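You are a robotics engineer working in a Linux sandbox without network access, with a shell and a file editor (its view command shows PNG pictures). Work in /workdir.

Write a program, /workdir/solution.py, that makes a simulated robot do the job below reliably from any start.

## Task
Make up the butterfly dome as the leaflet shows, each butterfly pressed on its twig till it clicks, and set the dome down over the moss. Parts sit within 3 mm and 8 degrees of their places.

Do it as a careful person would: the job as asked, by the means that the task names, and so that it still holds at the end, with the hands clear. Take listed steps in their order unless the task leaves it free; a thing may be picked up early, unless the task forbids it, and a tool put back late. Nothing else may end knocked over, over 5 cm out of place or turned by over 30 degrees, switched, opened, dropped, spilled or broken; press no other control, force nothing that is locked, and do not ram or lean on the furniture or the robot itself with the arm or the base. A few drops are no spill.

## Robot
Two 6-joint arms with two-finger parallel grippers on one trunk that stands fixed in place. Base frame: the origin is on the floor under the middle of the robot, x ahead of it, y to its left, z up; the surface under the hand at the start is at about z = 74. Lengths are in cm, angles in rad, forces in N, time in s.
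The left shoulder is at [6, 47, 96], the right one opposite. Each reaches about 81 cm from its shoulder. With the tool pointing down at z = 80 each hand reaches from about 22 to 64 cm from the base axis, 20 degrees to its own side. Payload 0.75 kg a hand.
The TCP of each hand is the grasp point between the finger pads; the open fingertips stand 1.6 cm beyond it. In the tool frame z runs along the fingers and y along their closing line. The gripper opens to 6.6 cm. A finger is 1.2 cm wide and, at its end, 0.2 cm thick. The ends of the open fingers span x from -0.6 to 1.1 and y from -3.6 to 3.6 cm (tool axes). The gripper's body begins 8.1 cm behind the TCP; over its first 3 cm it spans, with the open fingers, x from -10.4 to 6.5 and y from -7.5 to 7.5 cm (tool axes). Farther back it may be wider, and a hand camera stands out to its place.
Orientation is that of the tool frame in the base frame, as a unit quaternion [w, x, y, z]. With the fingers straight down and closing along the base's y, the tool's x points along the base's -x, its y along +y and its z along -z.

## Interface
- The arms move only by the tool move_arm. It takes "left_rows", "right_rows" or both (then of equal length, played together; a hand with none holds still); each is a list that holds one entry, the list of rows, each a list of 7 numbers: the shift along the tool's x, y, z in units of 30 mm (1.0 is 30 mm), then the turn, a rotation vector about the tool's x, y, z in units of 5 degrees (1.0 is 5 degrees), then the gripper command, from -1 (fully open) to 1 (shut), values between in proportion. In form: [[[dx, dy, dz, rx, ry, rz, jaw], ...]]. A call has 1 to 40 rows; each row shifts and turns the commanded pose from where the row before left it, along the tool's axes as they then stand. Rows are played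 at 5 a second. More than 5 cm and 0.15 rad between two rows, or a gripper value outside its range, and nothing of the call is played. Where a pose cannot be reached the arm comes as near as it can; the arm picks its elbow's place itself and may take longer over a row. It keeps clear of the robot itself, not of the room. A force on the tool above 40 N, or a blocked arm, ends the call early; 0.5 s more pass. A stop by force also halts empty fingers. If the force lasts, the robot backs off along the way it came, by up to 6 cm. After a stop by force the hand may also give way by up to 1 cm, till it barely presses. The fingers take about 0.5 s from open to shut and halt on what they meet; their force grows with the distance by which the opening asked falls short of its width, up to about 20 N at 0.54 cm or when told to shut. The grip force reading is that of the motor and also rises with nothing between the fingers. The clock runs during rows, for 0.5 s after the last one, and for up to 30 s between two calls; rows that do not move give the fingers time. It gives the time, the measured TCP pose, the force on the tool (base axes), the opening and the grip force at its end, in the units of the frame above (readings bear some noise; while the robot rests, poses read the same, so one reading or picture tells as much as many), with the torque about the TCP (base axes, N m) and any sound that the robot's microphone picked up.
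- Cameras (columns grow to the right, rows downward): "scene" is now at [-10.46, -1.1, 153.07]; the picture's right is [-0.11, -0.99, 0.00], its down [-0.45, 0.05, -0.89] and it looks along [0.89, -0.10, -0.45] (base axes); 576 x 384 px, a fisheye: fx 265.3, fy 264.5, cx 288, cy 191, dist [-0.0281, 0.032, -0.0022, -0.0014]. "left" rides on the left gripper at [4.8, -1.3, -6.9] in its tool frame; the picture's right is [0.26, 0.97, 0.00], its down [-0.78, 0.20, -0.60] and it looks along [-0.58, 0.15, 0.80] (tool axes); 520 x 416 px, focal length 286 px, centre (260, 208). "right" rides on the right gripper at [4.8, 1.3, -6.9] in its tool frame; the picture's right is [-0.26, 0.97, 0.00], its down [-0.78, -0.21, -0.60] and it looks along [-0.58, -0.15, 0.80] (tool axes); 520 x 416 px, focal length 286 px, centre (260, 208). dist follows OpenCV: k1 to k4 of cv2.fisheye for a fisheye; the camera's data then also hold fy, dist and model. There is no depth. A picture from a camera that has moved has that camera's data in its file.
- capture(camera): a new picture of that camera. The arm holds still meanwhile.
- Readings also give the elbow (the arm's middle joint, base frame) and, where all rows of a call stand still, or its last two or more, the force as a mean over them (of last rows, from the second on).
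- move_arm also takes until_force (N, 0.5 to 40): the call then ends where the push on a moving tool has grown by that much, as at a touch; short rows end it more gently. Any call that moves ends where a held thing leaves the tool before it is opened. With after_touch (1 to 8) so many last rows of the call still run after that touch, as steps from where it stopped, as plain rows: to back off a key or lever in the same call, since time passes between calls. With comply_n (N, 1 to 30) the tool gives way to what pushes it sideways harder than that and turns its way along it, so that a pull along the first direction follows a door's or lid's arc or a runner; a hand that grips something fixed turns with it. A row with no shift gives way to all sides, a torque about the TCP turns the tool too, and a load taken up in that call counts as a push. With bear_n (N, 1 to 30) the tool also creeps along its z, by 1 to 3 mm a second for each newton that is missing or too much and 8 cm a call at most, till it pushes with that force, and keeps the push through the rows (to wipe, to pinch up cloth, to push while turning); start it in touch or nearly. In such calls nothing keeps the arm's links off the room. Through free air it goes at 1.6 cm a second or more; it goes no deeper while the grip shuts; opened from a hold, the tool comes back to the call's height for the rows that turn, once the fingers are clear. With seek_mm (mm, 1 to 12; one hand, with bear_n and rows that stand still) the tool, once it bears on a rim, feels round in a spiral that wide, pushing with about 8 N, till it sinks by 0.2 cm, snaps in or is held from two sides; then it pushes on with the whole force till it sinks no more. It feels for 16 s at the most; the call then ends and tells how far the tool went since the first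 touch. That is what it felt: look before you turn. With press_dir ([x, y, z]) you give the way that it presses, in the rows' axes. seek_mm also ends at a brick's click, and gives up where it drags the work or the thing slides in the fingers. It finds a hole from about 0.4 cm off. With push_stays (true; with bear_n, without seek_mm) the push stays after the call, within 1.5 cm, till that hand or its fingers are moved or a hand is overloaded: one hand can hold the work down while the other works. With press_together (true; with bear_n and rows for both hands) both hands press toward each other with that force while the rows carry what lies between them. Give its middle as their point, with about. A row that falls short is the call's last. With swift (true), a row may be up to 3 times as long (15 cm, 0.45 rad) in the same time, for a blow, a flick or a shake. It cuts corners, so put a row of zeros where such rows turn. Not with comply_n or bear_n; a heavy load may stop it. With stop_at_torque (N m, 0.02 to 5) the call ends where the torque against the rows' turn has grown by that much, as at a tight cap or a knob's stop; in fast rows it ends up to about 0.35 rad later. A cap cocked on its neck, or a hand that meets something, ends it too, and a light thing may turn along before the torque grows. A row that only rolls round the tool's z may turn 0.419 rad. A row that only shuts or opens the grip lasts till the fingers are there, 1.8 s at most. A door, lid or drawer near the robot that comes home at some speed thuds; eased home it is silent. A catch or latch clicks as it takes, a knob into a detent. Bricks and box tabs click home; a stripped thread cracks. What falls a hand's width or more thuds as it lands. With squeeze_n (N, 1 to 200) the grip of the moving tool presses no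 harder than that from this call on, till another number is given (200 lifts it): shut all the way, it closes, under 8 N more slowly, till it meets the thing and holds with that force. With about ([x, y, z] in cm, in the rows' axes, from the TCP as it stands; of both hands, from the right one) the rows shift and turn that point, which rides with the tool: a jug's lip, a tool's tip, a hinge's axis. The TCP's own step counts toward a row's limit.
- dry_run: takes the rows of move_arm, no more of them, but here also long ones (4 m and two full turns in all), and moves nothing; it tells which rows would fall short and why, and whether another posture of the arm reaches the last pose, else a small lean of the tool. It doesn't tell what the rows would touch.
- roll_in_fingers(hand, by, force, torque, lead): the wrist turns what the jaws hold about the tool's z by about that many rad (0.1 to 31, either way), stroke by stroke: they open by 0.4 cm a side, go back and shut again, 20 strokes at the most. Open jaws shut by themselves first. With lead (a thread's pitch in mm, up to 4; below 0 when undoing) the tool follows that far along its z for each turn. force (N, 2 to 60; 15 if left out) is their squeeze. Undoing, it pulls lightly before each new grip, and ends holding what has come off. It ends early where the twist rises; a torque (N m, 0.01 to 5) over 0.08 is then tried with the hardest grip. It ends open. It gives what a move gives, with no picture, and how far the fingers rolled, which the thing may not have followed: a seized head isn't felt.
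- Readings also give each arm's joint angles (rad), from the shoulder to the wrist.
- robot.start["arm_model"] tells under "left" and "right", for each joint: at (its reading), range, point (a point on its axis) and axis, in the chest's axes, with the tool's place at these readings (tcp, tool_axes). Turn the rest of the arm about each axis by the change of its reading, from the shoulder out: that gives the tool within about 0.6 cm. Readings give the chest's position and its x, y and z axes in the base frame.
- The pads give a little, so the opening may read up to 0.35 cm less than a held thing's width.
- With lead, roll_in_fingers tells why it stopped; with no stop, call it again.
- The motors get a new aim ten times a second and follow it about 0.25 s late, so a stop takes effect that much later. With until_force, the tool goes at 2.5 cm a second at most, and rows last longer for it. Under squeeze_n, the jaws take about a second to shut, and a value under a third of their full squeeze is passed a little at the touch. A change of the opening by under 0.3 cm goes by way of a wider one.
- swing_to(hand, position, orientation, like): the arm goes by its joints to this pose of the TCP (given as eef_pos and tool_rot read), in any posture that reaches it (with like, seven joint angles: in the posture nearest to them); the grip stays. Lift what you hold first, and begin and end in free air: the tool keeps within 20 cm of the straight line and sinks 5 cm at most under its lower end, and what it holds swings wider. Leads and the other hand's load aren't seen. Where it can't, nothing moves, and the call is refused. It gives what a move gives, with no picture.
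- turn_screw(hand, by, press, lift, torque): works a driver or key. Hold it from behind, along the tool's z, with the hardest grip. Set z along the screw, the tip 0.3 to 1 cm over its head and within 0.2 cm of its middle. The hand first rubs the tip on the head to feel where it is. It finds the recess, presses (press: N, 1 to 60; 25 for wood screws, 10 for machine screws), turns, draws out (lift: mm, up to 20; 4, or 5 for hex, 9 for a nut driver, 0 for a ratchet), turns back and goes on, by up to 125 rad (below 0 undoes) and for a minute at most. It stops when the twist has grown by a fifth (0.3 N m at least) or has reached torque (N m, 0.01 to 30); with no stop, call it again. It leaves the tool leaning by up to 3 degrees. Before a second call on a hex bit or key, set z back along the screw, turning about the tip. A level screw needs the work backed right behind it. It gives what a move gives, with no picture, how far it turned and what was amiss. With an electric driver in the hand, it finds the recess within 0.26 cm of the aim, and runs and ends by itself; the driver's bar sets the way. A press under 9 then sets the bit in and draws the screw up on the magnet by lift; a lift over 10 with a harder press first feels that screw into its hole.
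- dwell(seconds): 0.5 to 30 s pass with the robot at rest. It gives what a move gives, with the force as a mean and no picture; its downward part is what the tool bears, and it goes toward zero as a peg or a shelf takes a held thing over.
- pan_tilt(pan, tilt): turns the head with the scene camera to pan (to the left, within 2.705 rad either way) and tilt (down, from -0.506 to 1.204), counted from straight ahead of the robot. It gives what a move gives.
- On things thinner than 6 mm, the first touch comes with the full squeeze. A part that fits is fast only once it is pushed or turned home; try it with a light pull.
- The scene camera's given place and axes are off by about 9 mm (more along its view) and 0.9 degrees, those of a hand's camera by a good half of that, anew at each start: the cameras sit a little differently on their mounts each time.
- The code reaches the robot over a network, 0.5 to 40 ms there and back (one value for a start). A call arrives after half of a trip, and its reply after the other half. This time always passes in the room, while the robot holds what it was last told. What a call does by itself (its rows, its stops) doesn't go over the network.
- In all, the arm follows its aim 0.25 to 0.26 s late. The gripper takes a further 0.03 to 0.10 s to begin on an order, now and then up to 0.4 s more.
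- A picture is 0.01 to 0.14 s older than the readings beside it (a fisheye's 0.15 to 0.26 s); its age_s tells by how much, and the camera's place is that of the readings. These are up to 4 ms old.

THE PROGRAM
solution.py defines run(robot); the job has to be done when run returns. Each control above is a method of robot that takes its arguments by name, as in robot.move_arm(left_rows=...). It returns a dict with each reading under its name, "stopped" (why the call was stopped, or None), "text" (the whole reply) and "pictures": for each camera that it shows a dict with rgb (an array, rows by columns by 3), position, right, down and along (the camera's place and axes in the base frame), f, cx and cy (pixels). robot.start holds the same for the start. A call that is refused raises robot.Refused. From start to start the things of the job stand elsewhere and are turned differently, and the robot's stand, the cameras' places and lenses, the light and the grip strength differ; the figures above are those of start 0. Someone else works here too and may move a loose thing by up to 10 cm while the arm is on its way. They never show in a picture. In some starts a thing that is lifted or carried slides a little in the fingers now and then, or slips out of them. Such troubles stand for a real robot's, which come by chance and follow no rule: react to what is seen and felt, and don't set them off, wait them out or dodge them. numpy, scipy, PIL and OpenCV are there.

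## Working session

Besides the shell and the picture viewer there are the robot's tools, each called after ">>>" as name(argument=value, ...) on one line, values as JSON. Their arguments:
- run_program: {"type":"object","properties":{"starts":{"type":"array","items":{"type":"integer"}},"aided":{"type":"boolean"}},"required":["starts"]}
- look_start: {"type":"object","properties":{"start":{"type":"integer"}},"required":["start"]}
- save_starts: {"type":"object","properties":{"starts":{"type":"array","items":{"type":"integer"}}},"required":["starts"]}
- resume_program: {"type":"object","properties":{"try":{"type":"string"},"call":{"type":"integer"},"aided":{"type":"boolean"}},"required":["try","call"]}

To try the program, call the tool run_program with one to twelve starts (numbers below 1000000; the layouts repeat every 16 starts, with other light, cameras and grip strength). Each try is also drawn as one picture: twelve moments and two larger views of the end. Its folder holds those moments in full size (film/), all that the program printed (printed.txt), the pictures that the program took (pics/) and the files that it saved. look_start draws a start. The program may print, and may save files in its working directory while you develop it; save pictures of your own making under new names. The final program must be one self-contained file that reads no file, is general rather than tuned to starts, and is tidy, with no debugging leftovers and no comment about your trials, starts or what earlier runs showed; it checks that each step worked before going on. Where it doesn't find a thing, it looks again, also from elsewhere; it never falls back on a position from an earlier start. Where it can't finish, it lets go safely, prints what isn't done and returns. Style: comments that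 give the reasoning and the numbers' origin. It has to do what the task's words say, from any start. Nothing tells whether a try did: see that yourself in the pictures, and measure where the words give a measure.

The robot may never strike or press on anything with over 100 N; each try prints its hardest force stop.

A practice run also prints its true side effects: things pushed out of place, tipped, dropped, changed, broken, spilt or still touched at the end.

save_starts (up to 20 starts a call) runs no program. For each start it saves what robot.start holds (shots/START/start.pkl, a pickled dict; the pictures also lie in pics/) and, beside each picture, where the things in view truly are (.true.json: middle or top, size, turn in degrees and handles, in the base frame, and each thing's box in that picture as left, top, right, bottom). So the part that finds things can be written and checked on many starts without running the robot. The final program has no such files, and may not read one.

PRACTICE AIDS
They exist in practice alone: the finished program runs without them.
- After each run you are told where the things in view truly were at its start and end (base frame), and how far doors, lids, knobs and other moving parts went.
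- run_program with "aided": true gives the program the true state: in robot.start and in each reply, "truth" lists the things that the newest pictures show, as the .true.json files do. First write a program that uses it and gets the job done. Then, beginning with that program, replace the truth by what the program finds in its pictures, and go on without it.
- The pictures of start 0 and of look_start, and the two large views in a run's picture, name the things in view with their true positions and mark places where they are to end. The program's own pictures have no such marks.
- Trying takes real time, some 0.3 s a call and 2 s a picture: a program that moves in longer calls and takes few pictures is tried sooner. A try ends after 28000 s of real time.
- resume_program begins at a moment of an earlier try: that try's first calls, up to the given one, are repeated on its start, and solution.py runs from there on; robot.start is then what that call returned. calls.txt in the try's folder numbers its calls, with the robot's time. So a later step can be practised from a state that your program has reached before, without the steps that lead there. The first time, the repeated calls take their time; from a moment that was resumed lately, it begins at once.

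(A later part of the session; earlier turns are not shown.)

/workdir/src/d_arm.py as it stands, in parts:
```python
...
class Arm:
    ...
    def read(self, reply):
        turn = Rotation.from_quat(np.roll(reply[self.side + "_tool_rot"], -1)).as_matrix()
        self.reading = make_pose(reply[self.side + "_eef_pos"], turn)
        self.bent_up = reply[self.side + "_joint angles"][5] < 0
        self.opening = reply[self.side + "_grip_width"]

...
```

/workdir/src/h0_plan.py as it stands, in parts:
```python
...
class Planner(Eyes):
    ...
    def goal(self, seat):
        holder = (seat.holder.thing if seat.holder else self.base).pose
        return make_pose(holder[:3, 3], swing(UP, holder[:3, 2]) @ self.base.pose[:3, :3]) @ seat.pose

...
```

>>> run_program(starts=[4,14,8,15], aided=true)

```text
start 4: the program ran to its end; ended at 835 s after 533 calls; force stops 0; side effects: bd wings pink is still touched; picture: runs/019_start4/film.png
truly, at the start (base frame, cm): toadstool middle [33.6, 2.7, 77.2], turned 100.0 degrees; toadstool middle [39.6, 35.6, 77.2], turned -45.0 degrees; crystal point middle [50.7, 35.8, 77.8], turned -52.0 degrees; long twig middle [39.0, 19.5, 79.9], turned -90.0 degrees; long twig middle [51.0, 19.5, 79.9], turned -90.0 degrees; short twig middle [57.0, 19.5, 78.2], turned -90.0 degrees; short twig middle [45.0, 19.5, 78.2], turned -90.0 degrees; clear dome middle [56.8, -16.5, 83.3], turned -90.0 degrees; blue butterfly middle [45.1, -11.5, 77.0], turned -90.0 degrees; orange butterfly middle [37.6, -20.0, 77.0], turned -90.0 degrees; yellow butterfly middle [37.6, -11.5, 77.0], turned -90.0 degrees; pink butterfly middle [45.1, -20.0, 77.0], turned -90.0 degrees; mossy base middle [49.5, 3.5, 76.3], turned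 -90.0 degrees; butterfly dome project board middle [48.5, 3.5, 75.3], turned -90.0 degrees
truly, at the end (base frame, cm): toadstool middle [49.5, 3.5, 78.3], turned 80.0 degrees; toadstool middle [45.0, 3.5, 78.3], turned 155.0 degrees; crystal point middle [54.7, 3.5, 78.9], turned 149.0 degrees; long twig middle [52.2, 0.4, 80.9], turned 127.0 degrees; long twig middle [52.2, 6.6, 80.9], turned -99.0 degrees; short twig middle [47.6, 6.9, 79.2], turned -115.0 degrees; short twig middle [47.6, 0.1, 79.2], turned 160.0 degrees; clear dome middle [56.8, -16.5, 83.3], turned -90.0 degrees; blue butterfly middle [45.1, -11.5, 77.0], turned -90.0 degrees; orange butterfly middle [37.6, -20.0, 77.0], turned -90.0 degrees; yellow butterfly middle [47.7, 6.9, 82.4], turned -89.0 degrees; pink butterfly middle [32.2, -35.9, 110.3], turned -98.0 degrees
pink butterfly on the front right twig the right arm has no free way

start 14: the program ran to its end; ended at 799 s after 515 calls; force stops 0; side effects: bd wings yellow is still touched; picture: runs/019_start14/film.png
truly, at the start (base frame, cm): toadstool middle [45.4, 26.7, 77.2], turned 16.0 degrees; toadstool middle [33.1, 4.0, 77.2], turned -129.0 degrees; crystal point middle [56.2, 30.8, 77.8], turned 161.0 degrees; long twig middle [39.0, 14.5, 79.9], turned -90.0 degrees; long twig middle [51.0, 14.5, 79.9], turned -90.0 degrees; short twig middle [57.0, 14.5, 78.2], turned -90.0 degrees; short twig middle [45.0, 14.5, 78.2], turned -90.0 degrees; clear dome middle [56.8, -21.5, 83.3], turned -90.0 degrees; blue butterfly middle [45.1, -16.5, 77.0], turned -90.0 degrees; orange butterfly middle [37.6, -25.0, 77.0], turned -90.0 degrees; yellow butterfly middle [37.6, -16.5, 77.0], turned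 -90.0 degrees; pink butterfly middle [45.1, -25.0, 77.0], turned -90.0 degrees; mossy base middle [49.5, -1.5, 76.3], turned -90.0 degrees; butterfly dome project board middle [48.5, -1.5, 75.3], turned -90.0 degrees
truly, at the end (base frame, cm): toadstool middle [45.0, -1.5, 78.3], turned -120.0 degrees; toadstool middle [49.5, -1.5, 78.3], turned -146.0 degrees; crystal point middle [54.7, -1.5, 78.9], turned 28.0 degrees; long twig middle [52.2, -4.6, 80.9], turned -112.0 degrees; long twig middle [52.2, 1.6, 80.9], turned -94.0 degrees; short twig middle [47.6, 1.9, 79.2], turned -110.0 degrees; short twig middle [47.6, -4.9, 79.2], turned 165.0 degrees; clear dome middle [56.8, -21.5, 83.3], turned -90.0 degrees; blue butterfly middle [45.1, -16.5, 77.0], turned -90.0 degrees; orange butterfly middle [37.6, -25.0, 77.0], turned -90.0 degrees; yellow butterfly middle [32.3, -35.9, 110.4], turned -98.0 degrees; pink butterfly middle [45.1, -25.0, 77.0], turned -90.0 degrees
yellow butterfly on the front left twig the right arm doesn't reach that far

start 8: the program ran to its end; ended at 227 s after 123 calls; force stops 0; side effects: none; picture: runs/019_start8/film.png
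truly, at the start (base frame, cm): toadstool middle [54.1, 18.5, 77.2], turned -19.0 degrees; toadstool middle [31.2, 19.3, 77.2], turned -179.0 degrees; long twig middle [29.0, 14.5, 79.9], turned -90.0 degrees; long twig middle [41.0, 14.5, 79.9], turned -90.0 degrees; short twig middle [47.0, 14.5, 78.2], turned -90.0 degrees; short twig middle [35.0, 14.5, 78.2], turned -90.0 degrees; clear dome middle [46.8, -21.5, 83.3], turned -90.0 degrees; blue butterfly middle [35.1, -16.5, 77.0], turned -90.0 degrees; orange butterfly middle [27.6, -25.0, 77.0], turned -90.0 degrees; yellow butterfly middle [27.6, -16.5, 77.0], turned -90.0 degrees; pink butterfly middle [35.1, -25.0, 77.0], turned -90.0 degrees; mossy base middle [39.5, -1.5, 76.3], turned -90.0 degrees; butterfly dome project board middle [38.5, -1.5, 75.3], turned -90.0 degrees; butterfly dome leaflet middle [70.1, 8.7, 87.3], turned -86.0 degrees
truly, at the end (base frame, cm): toadstool middle [54.1, 18.5, 77.2], turned -19.0 degrees; toadstool middle [31.2, 19.3, 77.2], turned -179.0 degrees; long twig middle [29.0, 14.5, 79.9], turned -90.0 degrees; long twig middle [41.0, 14.5, 79.9], turned -90.0 degrees; short twig middle [47.0, 14.5, 78.2], turned -90.0 degrees; clear dome middle [46.8, -21.5, 83.3], turned -90.0 degrees; blue butterfly middle [35.1, -16.5, 77.0], turned -90.0 degrees; orange butterfly middle [27.6, -25.0, 77.0], turned -90.0 degrees; yellow butterfly middle [27.6, -16.5, 77.0], turned -90.0 degrees; pink butterfly middle [35.1, -25.0, 77.0], turned -90.0 degrees; purple t-shirt middle [57.5, 49.4, 77.5], its own corners (two of the hem, then the upper outer ends) [[61.8, 49.4, 74.5], [57.5, 51.0, 74.5], [52.6, 57.4, 74.5], [58.6, 38.8, 74.7]], the middle of its top edge [52.5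, 46.9, 74.5], 20% lying open; green t-shirt middle [56.5, -52.4, 77.5], its own corners (two of the hem, then the upper outer ends) [[52.2, -52.4, 74.5], [56.5, -54.0, 74.5], [61.4, -60.4, 74.5], [55.4, -41.8, 74.7]], the middle of its top edge [61.5, -49.9, 74.5], 20% lying open
toadstool in the middle hole the toadstool isn't where it was

start 15: the program ran to its end; ended at 915 s after 561 calls; force stops 0; side effects: bd wings yellow is still touched; picture: runs/019_start15/film.png
truly, at the start (base frame, cm): toadstool middle [44.6, 17.1, 77.2], turned 12.0 degrees; toadstool middle [44.6, -3.8, 77.2], turned -128.0 degrees; crystal point middle [61.9, 19.3, 77.8], turned 178.0 degrees; long twig middle [49.0, 14.5, 79.9], turned -90.0 degrees; long twig middle [61.0, 14.5, 79.9], turned -90.0 degrees; short twig middle [67.0, 14.5, 78.2], turned -90.0 degrees; short twig middle [55.0, 14.5, 78.2], turned -90.0 degrees; clear dome middle [66.8, -21.5, 83.3], turned -90.0 degrees; blue butterfly middle [55.1, -16.5, 77.0], turned -90.0 degrees; orange butterfly middle [47.6, -25.0, 77.0], turned -90.0 degrees; yellow butterfly middle [47.6, -16.5, 77.0], turned -90.0 degrees; pink butterfly middle [55.1, -25.0, 77.0], turned -90.0 degrees; mossy base middle [59.5, -1.5, 76.3], turned -90.0 degrees; butterfly dome project board middle [58.5, -1.5, 75.3], turned -90.0 degrees
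truly, at the end (base frame, cm): toadstool middle [55.0, -1.6, 78.3], turned 33.0 degrees; toadstool middle [59.5, -1.5, 78.3], turned -71.0 degrees; crystal point middle [64.6, -1.5, 78.9], turned -150.0 degrees; long twig middle [62.2, -4.6, 80.9], turned -129.0 degrees; long twig middle [62.2, 1.6, 80.9], turned -151.0 degrees; short twig middle [57.6, 1.8, 79.2], turned -108.0 degrees; short twig middle [57.6, -5.0, 79.2], turned -162.0 degrees; clear dome middle [66.8, -21.5, 83.3], turned -90.0 degrees; blue butterfly middle [55.1, -16.5, 77.0], turned -90.0 degrees; orange butterfly middle [47.6, -25.0, 77.0], turned -90.0 degrees; yellow butterfly middle [32.6, -35.7, 110.7], turned -88.0 degrees; pink butterfly middle [55.1, -25.0, 77.0], turned -90.0 degrees
yellow butterfly on the front left twig the right arm doesn't reach that far
```

```bash
cd /workdir; for s in 4 14 15; do echo == $s; grep -E "PLAN|CHECK|FAILED|TEXT|INSERT|PRESS" runs/019_start$s/trace.txt | cut -c1-170 | awk '{ if ($2=="PRESS"||$2=="INSERT") printf "%s ",$2; else print }'; done; tail -12 runs/019_start8/trace.txt | cut -c1-220
```

```text
== 4
110 PLAN crystal in the rear hole from [50.7 35.8 77.8] 0.88 left [50.71 35.75 79.08] tilt 30 head 98 crystal  0.1s
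INSERT PRESS PRESS 207 CHECK crystal in the rear hole True [ 0.06  0.   -0.06] lean 0.6 yaw -121
207 PLAN toadstool in the middle hole from [33.6   2.7  78.48] 0.83 right [33.58  2.66 78.85] tilt 30 head 70 toadstoo 0.3s
207 PLAN toadstool in the middle hole from [39.6  35.6  78.48] 0.82 left [39.62 35.56 78.85] tilt 30 head 115 toadstoo 0.2s
INSERT PRESS PRESS 293 CHECK toadstool in the middle hole True [ 0.04 -0.01 -0.06] lean 0.2 yaw 163
293 PLAN toadstool in the front hole from [39.6  35.6  78.48] 0.83 left [39.62 35.56 78.85] tilt 30 head 115 toadstoo 0.2s
INSERT PRESS 374 CHECK toadstool in the front hole True [ 0.03 -0.03 -0.07] lean 0.5 yaw -114
374 PLAN long twig in the rear right hole from [39.  19.5 79.5] 0.99 left [39.01 19.45 82.78] tilt 30 head 100 long twi 0.4s
374 PLAN long twig in the rear right hole from [51.  19.5 79.5] 0.99 left [50.96 19.53 82.78] tilt 30 head -40 long twi 0.4s
INSERT PRESS 454 CHECK long twig in the rear right hole True [ 0.04  0.02 -0.07] lean 0.2 yaw -142
454 PLAN short twig in the front right hole from [57.  19.5 77.8] 0.79 left [57.01 19.55 80.28] tilt 30 head -100 short tw 0.4s
454 PLAN short twig in the front right hole from [45.  19.5 77.8] 0.80 left [45.   19.45 79.38] tilt 30 head 90 short tw 0.5s
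INSERT PRESS PRESS PRESS 566 CHECK short twig in the front right hole True [ 0.01 -0.01 -0.11] lean 0.5 yaw -123
566 PLAN long twig in the rear left hole from [51.  19.5 79.5] 1.01 left [50.96 19.53 82.78] tilt 30 head -40 long twi 0.4s
INSERT PRESS PRESS 657 CHECK long twig in the rear left hole True [ 0.04 -0.02 -0.07] lean 0.6 yaw -4
657 PLAN short twig in the front left hole from [57.  19.5 77.8] 0.93 left [56.96 19.52 79.38] tilt 30 head -30 short tw 0.5s
INSERT PRESS 726 CHECK short twig in the front left hole True [ 0.04 -0.06 -0.09] lean 0.2 yaw -30
726 PLAN yellow butterfly on the front left twig from [ 37.6  -11.5   77.47] 0.88 left [ 37.65 -11.24  78.2 ] tilt 35 head -33 yellow b 0.1s
INSERT PRESS 792   TEXT ['heard: snap']
799 CHECK yellow butterfly on the front left twig True [ 0.08 -0.04  0.14] lean 1.2 yaw 1
799 PLAN pink butterfly on the front right twig from [ 45.1  -20.    77.47] 0.81 right [ 45.26 -20.19  78.21] tilt 25 head 33 pink but 0.0s
829 FAILED the right arm has no free way
== 14
107 PLAN crystal in the rear hole from [56.2 30.8 77.8] 0.81 left [56.14 30.63 79.06] tilt 40 head 71 crystal  0.1s
INSERT PRESS 184 CHECK crystal in the rear hole True [ 0.01 -0.02 -0.04] lean 0.2 yaw 118
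184 PLAN toadstool in the middle hole from [33.1   4.   78.48] 0.84 right [33.08  3.96 78.85] tilt 30 head 61 toadstoo 0.2s
184 PLAN toadstool in the middle hole from [45.4  26.7  78.48] 0.79 left [45.4  26.65 78.85] tilt 30 head 96 toadstoo 0.2s
INSERT PRESS PRESS PRESS PRESS 302 CHECK toadstool in the middle hole True [ 0.03  0.02 -0.07] lean 0.3 yaw -54
302 PLAN toadstool in the front hole from [45.4  26.7  78.48] 0.79 left [45.4  26.65 78.85] tilt 30 head 86 toadstoo 0.2s
INSERT PRESS 380 CHECK toadstool in the front hole True [ 0.04 -0.02 -0.05] lean 0.6 yaw -29
380 PLAN long twig in the rear right hole from [39.  14.5 79.5] 0.97 right [38.94 14.4  82.77] tilt 35 head 60 long twi 0.4s
380 PLAN long twig in the rear right hole from [51.  14.5 79.5] 0.94 left [50.93 14.41 82.77] tilt 35 head 50 long twi 0.4s
INSERT PRESS PRESS 468 CHECK long twig in the rear right hole True [ 0.   -0.   -0.05] lean 0.3 yaw -21
468 PLAN short twig in the front right hole from [57.  14.5 77.8] 0.81 left [56.99 14.55 79.38] tilt 30 head -80 short tw 0.4s
468 PLAN short twig in the front right hole from [45.  14.5 77.8] 0.82 left [44.98 14.46 80.28] tilt 30 head 70 short tw 0.6s
INSERT PRESS PRESS 572 CHECK short twig in the front right hole True [ 0.01 -0.04 -0.1 ] lean 0.2 yaw -97
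572 PLAN long twig in the rear left hole from [51.  14.5 79.5] 1.02 left [50.96 14.53 82.78] tilt 30 head -40 long twi 0.4s
INSERT PRESS 643 CHECK long twig in the rear left hole True [ 0.09 -0.07 -0.09] lean 0.1 yaw -3
643 PLAN short twig in the front left hole from [57.  14.5 77.8] 0.91 left [56.96 14.52 79.38] tilt 30 head -30 short tw 0.4s
INSERT PRESS PRESS PRESS 739 CHECK short twig in the front left hole True [ 0.06 -0.01 -0.07] lean 0.3 yaw -22
739 PLAN yellow butterfly on the front left twig from [ 37.6  -16.5   77.47] 0.82 right [ 37.82 -16.65  78.21] tilt 20 head 33 yellow b 0.1s
INSERT 788 FAILED the right arm doesn't reach that far
== 15
101 PLAN crystal in the rear hole from [61.9 19.3 77.8] 0.10 left [61.86 19.32 79.08] tilt 30 head -32 stopover 1.6s
PRESS 154 PLAN crystal in the rear hole from [46.3   5.45 77.68] 0.35 right [46.01  5.28 78.89] tilt 51 head 31 crystal  0.1s
INSERT PRESS PRESS PRESS 272 CHECK crystal in the rear hole True [-0.01 -0.03 -0.06] lean 0.1 yaw -57
272 PLAN toadstool in the middle hole from [44.6  17.1  78.48] 0.66 left [44.35 17.29 78.78] tilt 50 head -38 toadstoo 0.1s
272 PLAN toadstool in the middle hole from [44.6  -3.8  78.48] 0.73 right [44.43 -3.74 78.83] tilt 40 head -18 toadstoo 0.2s
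INSERT PRESS PRESS 370 CHECK toadstool in the middle hole True [ 0.03  0.01 -0.05] lean 0.1 yaw 21
370 PLAN toadstool in the front hole from [44.6  17.1  78.48] 0.72 left [44.56 17.21 78.84] tilt 35 head -68 toadstoo 0.2s
INSERT PRESS 450 CHECK toadstool in the front hole True [-0.02  0.   -0.05] lean 0.4 yaw 121
450 PLAN long twig in the rear right hole from [49.  14.5 79.5] 0.68 right [48.84 14.23 82.72] tilt 50 head 60 long twi 0.2s
450 PLAN long twig in the rear right hole from [61.  14.5 79.5] 0.62 left [60.94 14.87 82.69] tilt 55 head -80 long twi 0.1s
INSERT PRESS PRESS PRESS 562 CHECK long twig in the rear right hole True [ 0.01  0.02 -0.01] lean 0.6 yaw -34
562 PLAN short twig in the front right hole from [67.  14.5 77.8] 0.44 left [66.89 14.79 80.22] tilt 50 head -70 short tw 0.2s
562 PLAN short twig in the front right hole from [55.  14.5 77.8] 0.59 left [54.79 14.38 80.24] tilt 45 head 30 short tw 0.3s
INSERT PRESS 650 CHECK short twig in the front right hole True [ 0.03 -0.02 -0.04] lean 0.6 yaw -73
650 PLAN long twig in the rear left hole from [61.  14.5 79.5] 0.87 left [60.77 14.42 82.74] tilt 45 head 20 long twi 0.1s
INSERT PRESS PRESS PRESS PRESS 774 CHECK long twig in the rear left hole True [ 0.08 -0.04 -0.08] lean 1.0 yaw -56
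774 PLAN short twig in the front left hole from [67.  14.5 77.8] 0.89 left [66.84 14.59 79.36] tilt 40 head -30 short tw 0.1s
INSERT PRESS 842 CHECK short twig in the front left hole True [ 0.07 -0.06 -0.04] lean 0.4 yaw -22
842 PLAN yellow butterfly on the front left twig from [ 47.6  -16.5   77.47] 0.39 right [ 47.48 -16.87  78.15] tilt 50 head 33 yellow b 0.1s
INSERT 905 FAILED the right arm doesn't reach that far
210   fit 33 crystal [0.92 0.69] [79 48] [43.81 -1.3  76.12] lean 0.1 yaw 178 moved [ 0.07 -0.01 -0.07] | truth err [-0.79  0.31 -0.08] tilt 0 yaw 179.0
210 CHECK crystal in the rear hole True [ 0.04 -0.05 -0.07] lean 0.1 yaw 178
210 PLAN toadstool in the middle hole from [54.1  18.5  78.48] 0.82 left [54.12 18.49 78.85] tilt 25 head -29 toadstoo 0.2s
210 PLAN toadstool in the middle hole from [31.2  19.3  78.48] 0.79 left [31.23 19.34 78.85] tilt 30 head -129 toadstoo 0.3s
210 GRASP call 119
217   travel right [ 33.55 -35.28 111.66] tilt -3 head 23 miss [ 0.01  0.14 -0.21] q [ 0.4  -0.15  1.55  0.    1.8   0.  ] call 120
221   travel left [52.09 19.62 83.83] tilt 25 head -29 miss [-0.1   0.11 -0.02] q [-0.54  0.53  1.64  0.03  0.54 -0.05] call 121
221   snap 35 left eye [44.56 22.71 87.95]
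221   fit 34 toadstool [0.18] [114] [53.54 18.7  74.99] lean 0.6 yaw 70 moved [-0.56  0.2  -0.07] | truth err [-0.54  0.21 -0.07] tilt 0 yaw 71.0
221 FAILED the toadstool isn't where it was
227   travel left [ 33.43  35.27 111.7 ] tilt -3 head -23 miss [-0.   -0.15 -0.11] q [-0.4  -0.15  1.55  0.    1.8   0.  ] call 123
227 cpu 11.559035937
```

```bash
cd /workdir && for s in 4 14 15; do echo == $s; tail -22 runs/019_start$s/trace.txt | cut -c1-200; done
```

```text
== 4
799 PLAN pink butterfly on the front right twig from [ 45.1  -20.    77.47] 0.81 right [ 45.26 -20.19  78.21] tilt 25 head 33 pink but 0.0s
799 GRASP call 519
807   travel left [ 33.51  35.39 111.75] tilt -3 head -23 miss [-0.   -0.15 -0.09] q [-0.4  -0.15  1.55  0.    1.8   0.  ] call 520
815   travel right [ 43.31 -21.45  83.2 ] tilt 25 head 33 miss [-0.03 -0.13 -0.01] q [ 0.61  0.33  2.02 -0.04  0.36  0.06] call 521
815   snap 122 right eye [ 36.92 -24.39  87.32]
815   fit 183 pink butterfly [0.91] [172] [ 45.53 -19.61  76.13] lean 0.6 yaw 1 moved [0.42 0.39 0.  ] | truth err [0.42 0.39 0.  ] tilt 0 yaw 0.0
817     glide r to [ 44.47 -20.61  80.62] miss(r,t,z mm) [ 0.3 -0.2  0.7] F [-5.4, -3.2, 2.8] w 5.1 call 523
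818     glide r to [ 44.99 -20.27  79.25] miss(r,t,z mm) [0.9 0.6 0.4] F [-5.9, -3.6, 3.2] w 5.1 call 524
820     glide r to [ 45.4  -19.99  78.16] miss(r,t,z mm) [0.4 0.3 0.8] F [-4.4, -3.2, 3.3] w 5.1 call 525
821     glide r to [ 45.67 -19.8   77.43] miss(r,t,z mm) [-0.1  0.3  0.1] F [-5.2, -3.6, 3.9] w 5.1 call 526
823     jaw 0 -> 4.09 5.7 call 527
824     jaw 0 -> 4.02 30.8 call 528
824 LIFT call 528
825     glide r to [ 45.53 -19.61  76.73] miss(r,t,z mm) [-0.9  0.5 -3.4] F [1.5, 1.6, -6.7] w 4.02 call 529
827     glide r to [ 45.53 -19.61  77.63] miss(r,t,z mm) [-0.1 -0.4 -1.5] F [7.0, 5.2, -6.1] w 4.02 call 530
829     glide r to [ 45.53 -19.61  79.13] miss(r,t,z mm) [-1.4 -0.2 -1.6] F [1.8, 0.2, -6.8] w 4.02 call 531
829   snap 123 right eye [ 39.5  -22.71  85.35]
829   fit 184 pink butterfly [0.8] [251] [ 45.57 -19.71  78.96] lean 1.3 yaw 0 moved [0.13 0.01 0.  ] | truth err [ 0.47  0.5  -0.07] tilt 1 yaw 0.0
829 BRING call 532
829 FAILED the right arm has no free way
835   travel right [ 33.46 -35.39 111.64] tilt -3 head 23 miss [-0.17  0.1  -0.07] q [ 0.4  -0.15  1.55  0.    1.8   0.  ] call 533
835 cpu 24.771229939
== 14
759     glide r to [ 37.89 -16.29  76.75] miss(r,t,z mm) [-1.4 -0.1 -2.2] F [-0.7, -1.7, -6.6] w 4.01 call 503
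760     glide r to [ 37.89 -16.29  77.65] miss(r,t,z mm) [-0.3  0.  -1.6] F [7.4, 7.1, -6.5] w 4.01 call 504
762     glide r to [ 37.89 -16.29  79.15] miss(r,t,z mm) [-1.3 -0.  -2.4] F [0.8, 1.2, -5.8] w 4.01 call 505
762   snap 122 right eye [ 31.45 -19.26  86.01]
762   fit 183 yellow butterfly [0.86] [228] [ 37.8  -16.35  78.9 ] lean 0.7 yaw 1 moved [-0.01  0.   -0.01] | truth err [0.3  0.16 0.07] tilt 0 yaw 0.0
762 BRING call 506
770   travel right [48.36  2.11 86.46] tilt 20 head 34 miss [-0.32  0.11  0.05] q [ 0.89  0.97  0.7  -0.11  1.13  0.34] call 507
770 POST_WATCHER call 507
778   travel right [ 33.64 -35.28 111.78] tilt -3 head 23 miss [ 0.18 -0.09 -0.09] q [ 0.4  -0.15  1.55  0.    1.8   0.  ] call 508
788   travel left [44.73 13.72 89.08] tilt 47 head -77 miss [ 0.09  0.05 -0.04] q [-0.49  0.39  1.86 -1.17  0.64  1.75] call 510
788   snap 123 left eye [42.06 20.28 89.85]
788 INSERT call 511
788   snap 124 right eye [ 28.96 -36.04 119.  ]
788   snap 125 left eye [42.06 20.28 89.85]
788   fit 184 base [0.   0.94] [  0 158] [50.15 -1.35 77.34] lean 0.0 yaw 1 moved [ 0.02 -0.21  0.  ] 
788   fit 185 base [0.] [0] [50.15 -1.35 77.34] lean 0.0 yaw 1 moved [0. 0. 0.] 
788   fit 187 yellow butterfly [0.69 0.67] [227  10] [ 32.61 -35.6  109.67] lean 23.7 yaw -10 moved [ 0.02  0.02 -0.05] | truth err [0.52 0.33 0.08] tilt 24 yaw -8.0
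788   fit 188 short twig [0.   0.82] [ 0 79] [48.04  2.19 76.1 ] lean 2.4 yaw -21 moved [-0.02 -0.03  0.03] | truth err [ 0.47  0.17 -0.11] tilt 0 yaw -20.0
788   WATCH offset [-15.49 -37.58  28.38] lean 23.7
788 FAILED the right arm doesn't reach that far
799   travel left [ 33.34  35.28 111.63] tilt -3 head -23 miss [-0.09 -0.09 -0.16] q [-0.4  -0.15  1.55  0.    1.8   0.  ] call 515
799 cpu 23.940040232
== 15
871     glide r to [ 47.39 -16.44  76.51] miss(r,t,z mm) [-1.8 -0.1 -3.7] F [9.1, 6.1, -9.2] w 4.0 call 547
872     glide r to [ 47.39 -16.44  77.41] miss(r,t,z mm) [-2.9 -0.6 -3. ] F [6.5, 3.6, -7.7] w 4.0 call 548
874     glide r to [ 47.39 -16.44  78.91] miss(r,t,z mm) [-2.5  0.2 -2. ] F [4.5, 3.5, -7.2] w 4.0 call 549
874   snap 130 right eye [ 39.36 -20.65  81.71]
874   fit 237 yellow butterfly [0.68] [216] [ 47.38 -16.41  78.67] lean 1.2 yaw 1 moved [ 0.18  0.16 -0.01] | truth err [-0.12  0.18 -0.26] tilt 1 yaw 0.0
874 BRING call 550
884   travel right [57.39  1.55 86.2 ] tilt 50 head 33 miss [ 0.02  0.03 -0.02] q [ 0.81  0.92  1.01 -0.52  0.4   0.63] call 552
884 POST_WATCHER call 552
895   travel right [ 33.58 -35.32 111.77] tilt -3 head 23 miss [ 0.08  0.1  -0.1 ] q [ 0.4  -0.15  1.55  0.    1.8   0.  ] call 554
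905   travel left [53.71 11.92 88.73] tilt 47 head -71 miss [-0.05  0.08  0.03] q [-0.46  0.6   1.49 -1.    0.66  1.48] call 556
905   snap 131 left eye [49.54 19.2  89.91]
905 INSERT call 557
905   snap 132 right eye [ 29.06 -36.08 119.23]
905   snap 133 left eye [49.54 19.2  89.91]
905   fit 238 base [0.   0.92] [  0 175] [59.59 -1.5  77.12] lean 0.0 yaw 1 moved [-0.04 -0.14  0.  ] 
905   fit 239 base [0.] [0] [59.59 -1.5  77.12] lean 0.0 yaw 1 moved [0. 0. 0.] 
905   fit 241 yellow butterfly [0.75 0.  ] [214   0] [ 32.1  -35.65 110.1 ] lean 53.9 yaw -9 moved [ 0.02  0.   -0.06] | truth err [ 0.15  0.31 -0.08] tilt 54 yaw 2.0
905   fit 242 short twig [0.   0.84] [ 0 79] [57.51  1.93 75.89] lean 1.7 yaw -21 moved [-0.04 -0.03  0.01] | truth err [-0.1   0.04 -0.31] tilt 0 yaw -18.0
905   WATCH offset [-25.4  -37.43  29.01] lean 53.9
905 FAILED the right arm doesn't reach that far
915   travel left [ 33.39  35.32 111.63] tilt -3 head -23 miss [-0.08  0.01 -0.31] q [-0.4  -0.15  1.55  0.    1.8   0.  ] call 561
915 cpu 26.943676864
```

```bash
cd /workdir && awk '$1>=225 && $1<=302' runs/019_start14/trace.txt | grep -v -E "snap [0-9]" | sed -e 's/miss(r,t,z mm)/m/; s/ call [0-9]*//; s/  */ /g; s/F \[[^]]*\]//' | cut -c1-150
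```

```text
225 glide r to [49.77 -1.22 78.24] m [ 0.5 -0.8 0.7]  w 2.31
225 fit 24 base [0.95 0.93] [271 287] [49.98 -1.23 77.34] lean 0.0 yaw 0 moved [ 0. -0. 0.] 
225 fit 27 toadstool [0.88 0.97] [161 39] [49.87 -1.23 78.35] lean 0.3 yaw -55 moved [ 0.01 0. -0.02] | truth err [ 0.36 0.27 -0.12] tilt 1 yaw -56.0
225 WATCH offset [ 0.09 -0. 2.21] lean 0.3
226 glide r to [49.78 -1.23 78.04] m [ 0.3 -1. -0.5]  w 2.31
227 glide r to [49.78 -1.23 77.99] m [ 0.1 -0.2 -0.1]  w 2.31
227 PRESS
229 nudge [-0.01 0. -0.25] foot [49.79 -1.22 77.84]  w 2.31
230 nudge [-0. -0. -0.25] foot [49.9 -1.11 77.88]  w 2.31
231 nudge [-0.04 -0.04 -0.25] foot [49.83 -1.13 77.48]  w 2.31
232 nudge [-0.02 -0.03 -0.25] foot [49.91 -1.09 77.5 ]  w 2.31
233 nudge [-0.05 -0.05 -0.25] foot [49.97 -1.04 77.37]  w 2.31
234 nudge [-0.07 -0.07 -0.25] foot [50.01 -0.95 77.39]  w 2.31
237 glide r to [50.02 -0.95 79.64] m [-2. 0.1 -5.4]  w 2.31
237 fit 28 base [0.99 0.92] [243 299] [49.97 -1.2 77.34] lean 0.0 yaw 0 moved [-0.01 0.03 -0. ] 
237 fit 31 toadstool [0.87 0.97] [161 40] [49.85 -1.04 79.15] lean 0.5 yaw -55 moved [-0. -0. 0.] | truth err [ 0.45 0.34 -0.12] tilt 1 yaw -56.0
237 WATCH offset [0.08 0.16 3.01] lean 0.5
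239 glide r to [49.77 -1.2 78.84] m [ 0.5 -1.5 1.3]  w 2.31
240 glide r to [49.77 -1.2 78.24] m [-0.4 0. 1.2]  w 2.31
240 fit 32 base [0.96 0.9 ] [269 287] [49.98 -1.21 77.34] lean 0.0 yaw 0 moved [ 0.01 -0.02 -0. ] 
240 fit 35 toadstool [0.86 1. ] [161 39] [49.75 -1.19 78.39] lean 0.2 yaw -55 moved [-0.01 -0. 0.01] | truth err [ 0.46 0.31 -0.08] tilt 1 yaw -56.0
240 WATCH offset [-0.03 0.02 2.25] lean 0.2
242 glide r to [49.78 -1.22 78.04] m [1.1 0.7 1.1]  w 2.31
243 glide r to [49.78 -1.22 77.99] m [-3.6 0.7 -4.1]  w 2.31
244 glide r to [49.78 -1.22 77.94] m [ 0.4 -0.6 -1.6]  w 2.31
245 glide r to [49.78 -1.22 77.89] m [-1.2 1.4 -1.7]  w 2.31
246 glide r to [49.78 -1.22 77.84] m [-0.1 -0.1 -0.5]  w 2.31
246 PRESS
247 nudge [ 0. 0. -0.25] foot [49.87 -1.18 77.86]  w 2.31
249 nudge [-0.03 -0.01 -0.25] foot [49.95 -1.11 77.93]  w 2.31
250 nudge [-0.06 -0.04 -0.25] foot [50. -1.06 77.96]  w 2.31
252 glide r to [50. -1.06 79.64] m [ 0.4 -0.1 -0.5]  w 2.31
252 fit 36 base [0.95 0.9 ] [243 301] [49.96 -1.22 77.34] lean 0.0 yaw 0 moved [-0.02 -0.01 -0. ] 
252 fit 39 toadstool [0.83 1. ] [162 39] [49.99 -1.03 79.62] lean 0.6 yaw -55 moved [-0.03 -0.02 0.02] | truth err [ 0.38 0.25 -0.05] tilt 1 yaw -56.0
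252 WATCH offset [0.23 0.19 3.48] lean 0.6
254 glide r to [49.76 -1.22 79.44] m [-0.5 -0.3 0. ]  w 2.31
255 glide r to [49.76 -1.22 78.84] m [2.2 0.3 4.5]  w 2.31
257 glide r to [49.76 -1.22 78.24] m [0.1 0.1 1.5]  w 2.31
257 fit 40 base [0.96 0.9 ] [268 288] [49.96 -1.22 77.34] lean 0.0 yaw 0 moved [-0. -0. -0.] 
257 fit 43 toadstool [0.86 1. ] [162 39] [49.73 -1.16 78.4 ] lean 0.3 yaw -54 moved [ 0.02 0.02 -0.02] | truth err [ 0.42 0.24 -0.07] tilt 1 yaw -56.0
257 WATCH offset [-0.03 0.06 2.26] lean 0.3
259 glide r to [49.76 -1.22 78.04] m [ 2.1 -0.1 0.6]  w 2.31
260 glide r to [49.76 -1.22 77.99] m [ 0.7 -0. -0.2]  w 2.31
261 glide r to [49.76 -1.22 77.94] m [ 0.6 -1. -0.3]  w 2.31
262 glide r to [49.76 -1.22 77.89] m [-1.5 0.4 -2.1]  w 2.31
263 glide r to [49.76 -1.22 77.84] m [-0.5 1.1 0.3]  w 2.31
264 glide r to [49.76 -1.22 77.79] m [ 1.6 -0.2 2.1]  w 2.31
264 PRESS
265 nudge [-0.04 -0.04 -0.25] foot [49.99 -1.12 78.07]  w 2.31
266 nudge [-0.08 -0.03 -0.25] foot [50.09 -1. 78.12]  w 2.31
267 nudge [-0.12 -0.08 -0.25] foot [50.03 -1.09 77.89]  w 2.31
268 nudge [-0.09 -0.05 -0.25] foot [49.91 -1.24 77.59]  w 2.31
269 nudge [-0.05 0. -0.25] foot [49.95 -1.26 77.48]  w 2.31
270 nudge [-0.07 0.01 -0.25] foot [50.02 -1.18 77.51]  w 2.31
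274 glide r to [49.99 -1.21 79.64] m [-0.4 -0.2 -4. ]  w 2.31
274 fit 44 base [0.96 0.89] [243 301] [49.98 -1.21 77.34] lean 0.0 yaw 0 moved [0.02 0.01 0. ] 
274 fit 47 toadstool [0.88 0.97] [162 39] [49.96 -1.24 79.27] lean 1.1 yaw -54 moved [ 0.01 -0.01 -0. ] | truth err [ 0.43 0.24 -0.09] tilt 0 yaw -56.
274 WATCH offset [ 0.18 -0.03 3.13] lean 1.1
275 glide r to [49.78 -1.21 78.84] m [-0.9 -0.6 1.8]  w 2.31
277 glide r to [49.78 -1.21 78.24] m [1.8 0.5 3.2]  w 2.31
277 fit 48 base [0.94 0.93] [262 288] [49.98 -1.23 77.34] lean 0.0 yaw 0 moved [-0. -0.02 -0. ] 
277 fit 51 toadstool [0.85 0.97] [161 39] [49.85 -1.05 78.58] lean 0.6 yaw -54 moved [-0.01 -0. 0.01] | truth err [ 0.44 0.23 -0.08] tilt 1 yaw -57.0
277 WATCH offset [0.07 0.18 2.44] lean 0.6
278 glide r to [49.78 -1.23 78.04] m [ 1.8 -0.6 3.8]  w 2.31
280 glide r to [49.78 -1.23 77.99] m [-0.2 0.2 0.4]  w 2.31
280 PRESS
281 nudge [ 0.01 -0. -0.25] foot [49.77 -1.21 77.81]  w 2.31
282 nudge [ 0. -0.01 -0.25] foot [49.72 -1.27 77.44]  w 2.31
283 nudge [ 0.02 0.01 -0.25] foot [49.82 -1.18 77.42]  w 2.31
284 nudge [-0.01 -0.02 -0.25] foot [49.82 -1.18 77.22]  w 2.31
286 nudge [-0.01 -0.02 -0.25] foot [49.87 -1.19 76.99]  w 2.31
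287 nudge [-0.03 -0.01 -0.25] foot [49.89 -1.19 76.91]  w 2.31
288 nudge [-0.04 -0.01 -0.25] foot [49.84 -1.18 76.53]  w 2.31
289 nudge [-0.02 -0.02 -0.25] foot [49.84 -1.2 76.3 ]  w 2.31
290 nudge [-0.02 -0.01 -0.25] foot [49.86 -1.18 76.21]  w 2.31
291 nudge [-0.03 -0.02 -0.25] foot [49.85 -1.18 76.13]  w 2.31
292 nudge [-0.03 -0.02 -0.25] foot [49.87 -1.16 76.12]  w 2.31
293 nudge [-0.03 -0.02 -0.25] foot [49.94 -1.11 76.12]  w 2.31
294 nudge [-0.06 -0.04 -0.25] foot [49.99 -1.09 76.09]  w 2.31
294 fit 52 base [0.95 0.92] [338 262] [50.06 -1.15 77.34] lean 0.0 yaw 0 moved [ 0.09 0.08 -0. ] 
294 fit 55 toadstool [0.52 0.82] [129 22] [49.9 -1.1 76.11] lean 0.7 yaw -54 moved [-0.07 -0.05 -0. ] | truth err [ 0.42 0.3 -0.05] tilt 2 yaw -57.0
294 WATCH offset [ 0.03 0.05 -0.03] lean 0.7
294 RELEASE
297 jaw 3.4 -> 3.39 0.0
298 glide r to [49.53 -1.43 80.11] m [-0.7 0.3 -3.6]  w 3.39
300 glide r to [49.05 -1.93 81.53] m [-0.3 0.1 -1.7]  w 3.39
302 glide r to [47.91 -3.11 84.89] m [-0.2 -0.3 -1.9]  w 3.39
302 fit 56 base [0.91 0.97] [292 294] [50.05 -1.12 77.34] lean 0.0 yaw -0 moved [-0.01 0.03 -0. ] 
302 fit 59 toadstool [0.89 0.44] [57 94] [49.89 -1.1 76.07] lean 0.3 yaw -54 moved [ 0.02 0.05 -0.07] | truth err [ 0.39 0.31 -0.09] tilt 0 yaw -57.0
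302 CHECK toadstool in the middle hole True [ 0.03 0.02 -0.07] lean 0.3 yaw -54
302 PLAN toadstool in the front hole from [45.4 26.7 78.48] 0.79 left [45.4 26.65 78.85] tilt 30 head 86 toadstoo 0.2s
302 GRASP
```

```bash
cd /workdir && cat > dev/presses.py <<'EOF'
import re,sys,numpy as np
num=lambda s:np.array([float(x) for x in s.split()])
for run in sys.argv[1:]:
    L=open(f'runs/{run}/trace.txt').read().split('\n'); cur=None
    for i,l in enumerate(L):
        m=re.search(r'glide (.) to \[([^\]]*)\] miss\S+ mm\) \[([^\]]*)\]',l)
        if m and cur is None: side,goal,miss=m[1],num(m[2]),num(m[3])
        w=re.search(r'fit \d+ base .*?\] \[.*?\] \[([^\]]*)\]',l)
        if w: bz=num(w[1])[2]
        if ' PRESS' in l: cur=[]; continue
        if cur is not None:
            n=re.search(r'foot \[([^\]]*)\]',l)
            if n: cur.append(num(n[1]))
            elif 'TEXT' not in l:
                ok='RELEASE' in [x.split()[1] for x in L[i:i+9] if x and x.split()[1] in('RELEASE','glide')][:1]
                r=goal[:2]-[6,47 if side=='l' else -47]; r/=np.linalg.norm(r); t=np.array([-r[1],r[0]])
                try: z0=bz
                except: z0=75
                print('OK' if ok else '--',side,'%+.1f %+.1f |'%tuple(miss[:2]),' '.join('(%+.0f %+.0f %.0f)'%(100*(c-goal)[:2]@r,100*(c-goal)[:2]@t,10*(c[2]-z0)) for c in cur[:8])); cur=None
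EOF
python3 dev/presses.py 019_start4 019_start14 019_start15
```

```text
-- l -1.5 +0.5 | (-21 +4 2) (-16 +0 3) (-4 -0 2) (-2 -1 1)
OK l -0.1 +0.2 | (-16 +1 2) (-10 +1 2) (-10 +1 2) (-3 +2 1) (+0 -5 -2) (+2 -6 -4) (+2 -6 -7) (+5 -6 -8)
-- r -0.2 -0.4 | (-3 +1 4) (+4 +1 5) (+9 +0 4) (+12 +1 3) (+13 -0 2)
OK r +0.5 -0.2 | (-3 -8 5) (-3 -6 2) (+1 -4 1) (+3 -0 -2) (+3 -4 -6) (+8 -3 -7) (+4 +1 -9) (+3 -2 -11)
OK l -0.4 +0.4 | (-4 +4 5) (+9 -2 6) (+15 -10 5) (+2 -10 2) (+0 -6 -1) (+3 -9 -3) (+3 -7 -6) (+3 -7 -7)
OK l +0.3 -0.1 | (+11 -1 5) (+27 -0 5) (+18 +2 2) (+9 -1 -1) (+9 +1 -2) (+11 -0 -4) (+13 +2 -6) (+10 +1 -8)
-- l +0.3 -0.4 | (+7 -5 5) (+9 -5 5) (+4 -3 3) (+2 -2 3) (+4 -2 1)
-- l +0.4 -0.6 | (+3 -1 5) (+8 -3 2) (+15 -1 0) (+20 -2 0) (+25 +1 -0) (+35 +2 -0)
OK l -1.6 +0.1 | (-19 +6 1) (-17 +7 1) (-8 +8 1) (+11 +11 0) (+6 +1 -7) (+8 +1 -9) (+6 +2 -11) (+8 +2 -12)
-- l +0.1 +0.5 | (+3 +6 5) (+5 +6 4) (+10 +6 4) (+5 +8 1) (+13 +10 1) (+24 +6 1)
OK l +0.4 -0.2 | (+10 -4 6) (+7 -4 3) (+2 -4 0) (+10 -7 0) (+24 -5 0) (+22 -6 -3) (+11 -6 -6) (+4 -6 -9)
OK l -0.7 +0.4 | (-15 +6 1) (-7 +10 1) (+10 +7 0) (+20 +4 0) (+17 -12 -5) (+16 -10 -7) (+13 -11 -9) (+11 -10 -12)
OK l +0.6 +0.0 | (+1 +3 49) (+7 +5 49) (+10 +4 46) (+17 +5 44) (+25 +4 43) (+21 +5 42) (+23 +2 41)
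OK l +0.1 -0.6 | (-3 +3 5) (-5 +2 1) (+5 -6 -1) (+4 -4 -4) (+5 -5 -6) (+6 -0 -8) (+6 -3 -9) (-4 -1 -12)
-- r +0.1 -0.2 | (+1 -0 5) (+17 -0 5) (+11 +3 1) (+19 +0 2) (+27 -1 0) (+36 +3 0)
-- r -0.1 -0.1 | (+9 -4 5) (+20 -5 6) (+27 -5 6)
-- r +1.6 -0.2 | (+23 -10 7) (+39 -9 8) (+28 -11 5) (+9 -12 2) (+10 -16 1) (+21 -16 2)
OK r -0.2 +0.2 | (+1 +2 5) (-7 +2 1) (+6 +1 1) (+6 +1 -1) (+9 -4 -4) (+10 -5 -4) (+8 -1 -8) (+6 -2 -10)
OK l -0.1 -0.5 | (-0 -5 4) (-14 -6 1) (-9 -5 1) (+3 -8 -3) (-0 -5 -6) (-0 -4 -9) (+6 -5 -11) (+10 -5 -12)
-- r +0.0 -0.4 | (-7 +7 5) (-3 +10 5) (+10 +10 5) (+11 -4 3) (+7 -7 0) (+11 -6 0)
OK r -0.0 -0.1 | (-6 +10 4) (-8 +14 3) (+1 -4 2) (+3 -6 -0) (-1 -4 -4) (-3 -6 -6) (-4 -4 -9) (+2 -6 -11)
-- l -0.1 -0.4 | (+3 +5 4) (+11 +4 4) (+23 +7 5)
OK l -1.5 -0.8 | (-12 -7 1) (-14 -8 1) (+3 +2 -3) (+3 +3 -6) (+4 -0 -8) (+12 +1 -9) (+4 +0 -12) (+10 +1 -12)
OK l -0.6 -0.0 | (-3 +3 4) (-4 +2 0) (+6 -0 -0) (+1 +1 -4) (-3 -1 -5) (-7 +0 -9) (-6 -3 -12) (-4 -3 -12)
-- l -0.6 +1.2 | (-7 -6 4) (+0 -6 4) (+6 -4 5)
-- l -0.5 -0.0 | (-10 -0 2) (+1 -1 2) (+5 +2 2) (+12 +2 2)
OK l -0.6 +0.0 | (-8 +2 3) (-4 +1 0) (+1 +0 -2) (+9 -3 -2) (+7 +0 -4) (+2 -6 -8) (+2 -6 -10) (+3 -6 -11)
OK l +2.0 +0.2 | (+33 -7 -20) (+22 -13 -23) (+30 -14 -23)
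-- r -0.1 +0.7 | (+5 +11 5) (+8 +12 6) (-9 +12 1) (+14 +20 5)
-- r -0.6 -0.1 | (-8 -5 4) (-2 +0 5) (+6 +0 6)
-- r +0.8 +0.1 | (+7 +2 5) (+10 +1 4) (+14 +4 3) (+10 -2 -1) (+8 -6 -2) (+7 -7 -3) (-10 -5 -8) (-11 -4 -10)
-- r +1.0 +0.7 | (+17 +6 7) (+21 -5 7) (+1 -8 3) (-0 -8 3) (+8 -7 4)
-- r -0.5 +0.3 | (-5 +5 4) (-11 +4 1) (-3 +3 0) (+4 +2 -2) (+3 -1 -4) (+3 -1 -7) (+4 -2 -9) (+4 -1 -12)
OK l -0.4 +0.4 | (-4 +1 3) (-4 +6 2) (-2 -4 -1) (-4 -3 -4) (-5 -5 -6) (-3 -4 -9) (-4 -4 -12) (+6 -2 -12)
-- r -1.8 +0.4 | (+1 -5 5) (+0 -6 1) (+4 -3 -0) (+12 +1 0)
-- r -0.1 +0.0 | (-21 -3 1) (-11 +1 3) (-7 +3 3) (+16 +0 5)
-- r +0.4 +0.0 | (+3 +7 6) (-1 +7 4) (+8 +3 3) (+12 +7 1) (+12 +6 -1) (+2 +7 -3) (+5 +5 -6) (+3 +3 -7)
OK l -0.1 -0.1 | (+11 -1 5) (+6 +1 2) (+9 +2 1) (-0 +1 -4) (+6 +0 -5) (+8 -3 -7) (+7 +0 -9) (+1 +0 -12)
-- l +0.3 +0.7 | (+6 +7 6) (+13 +6 7) (+6 +6 3) (-2 +6 1) (+0 +8 1) (+11 -8 1)
-- l +0.7 -0.0 | (+10 -2 7) (+27 -2 9) (+31 -6 8)
-- l -0.3 -0.4 | (-3 -3 7) (-1 -3 5) (+1 -3 2) (+10 -2 1) (+26 -4 2) (+43 -3 1) (+43 -4 1)
OK l -0.4 -0.2 | (+0 +0 6) (+4 +0 4) (+12 +4 3) (+5 +2 -1) (+6 +1 -1) (+6 +2 -2) (+3 -1 -5) (+5 +0 -7)
OK l -0.0 +0.5 | (+0 +6 7) (+2 +7 6) (+2 +7 4) (+0 +7 2) (-0 +5 0) (-4 +3 -5) (-6 -2 -7) (-6 +1 -10)
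```

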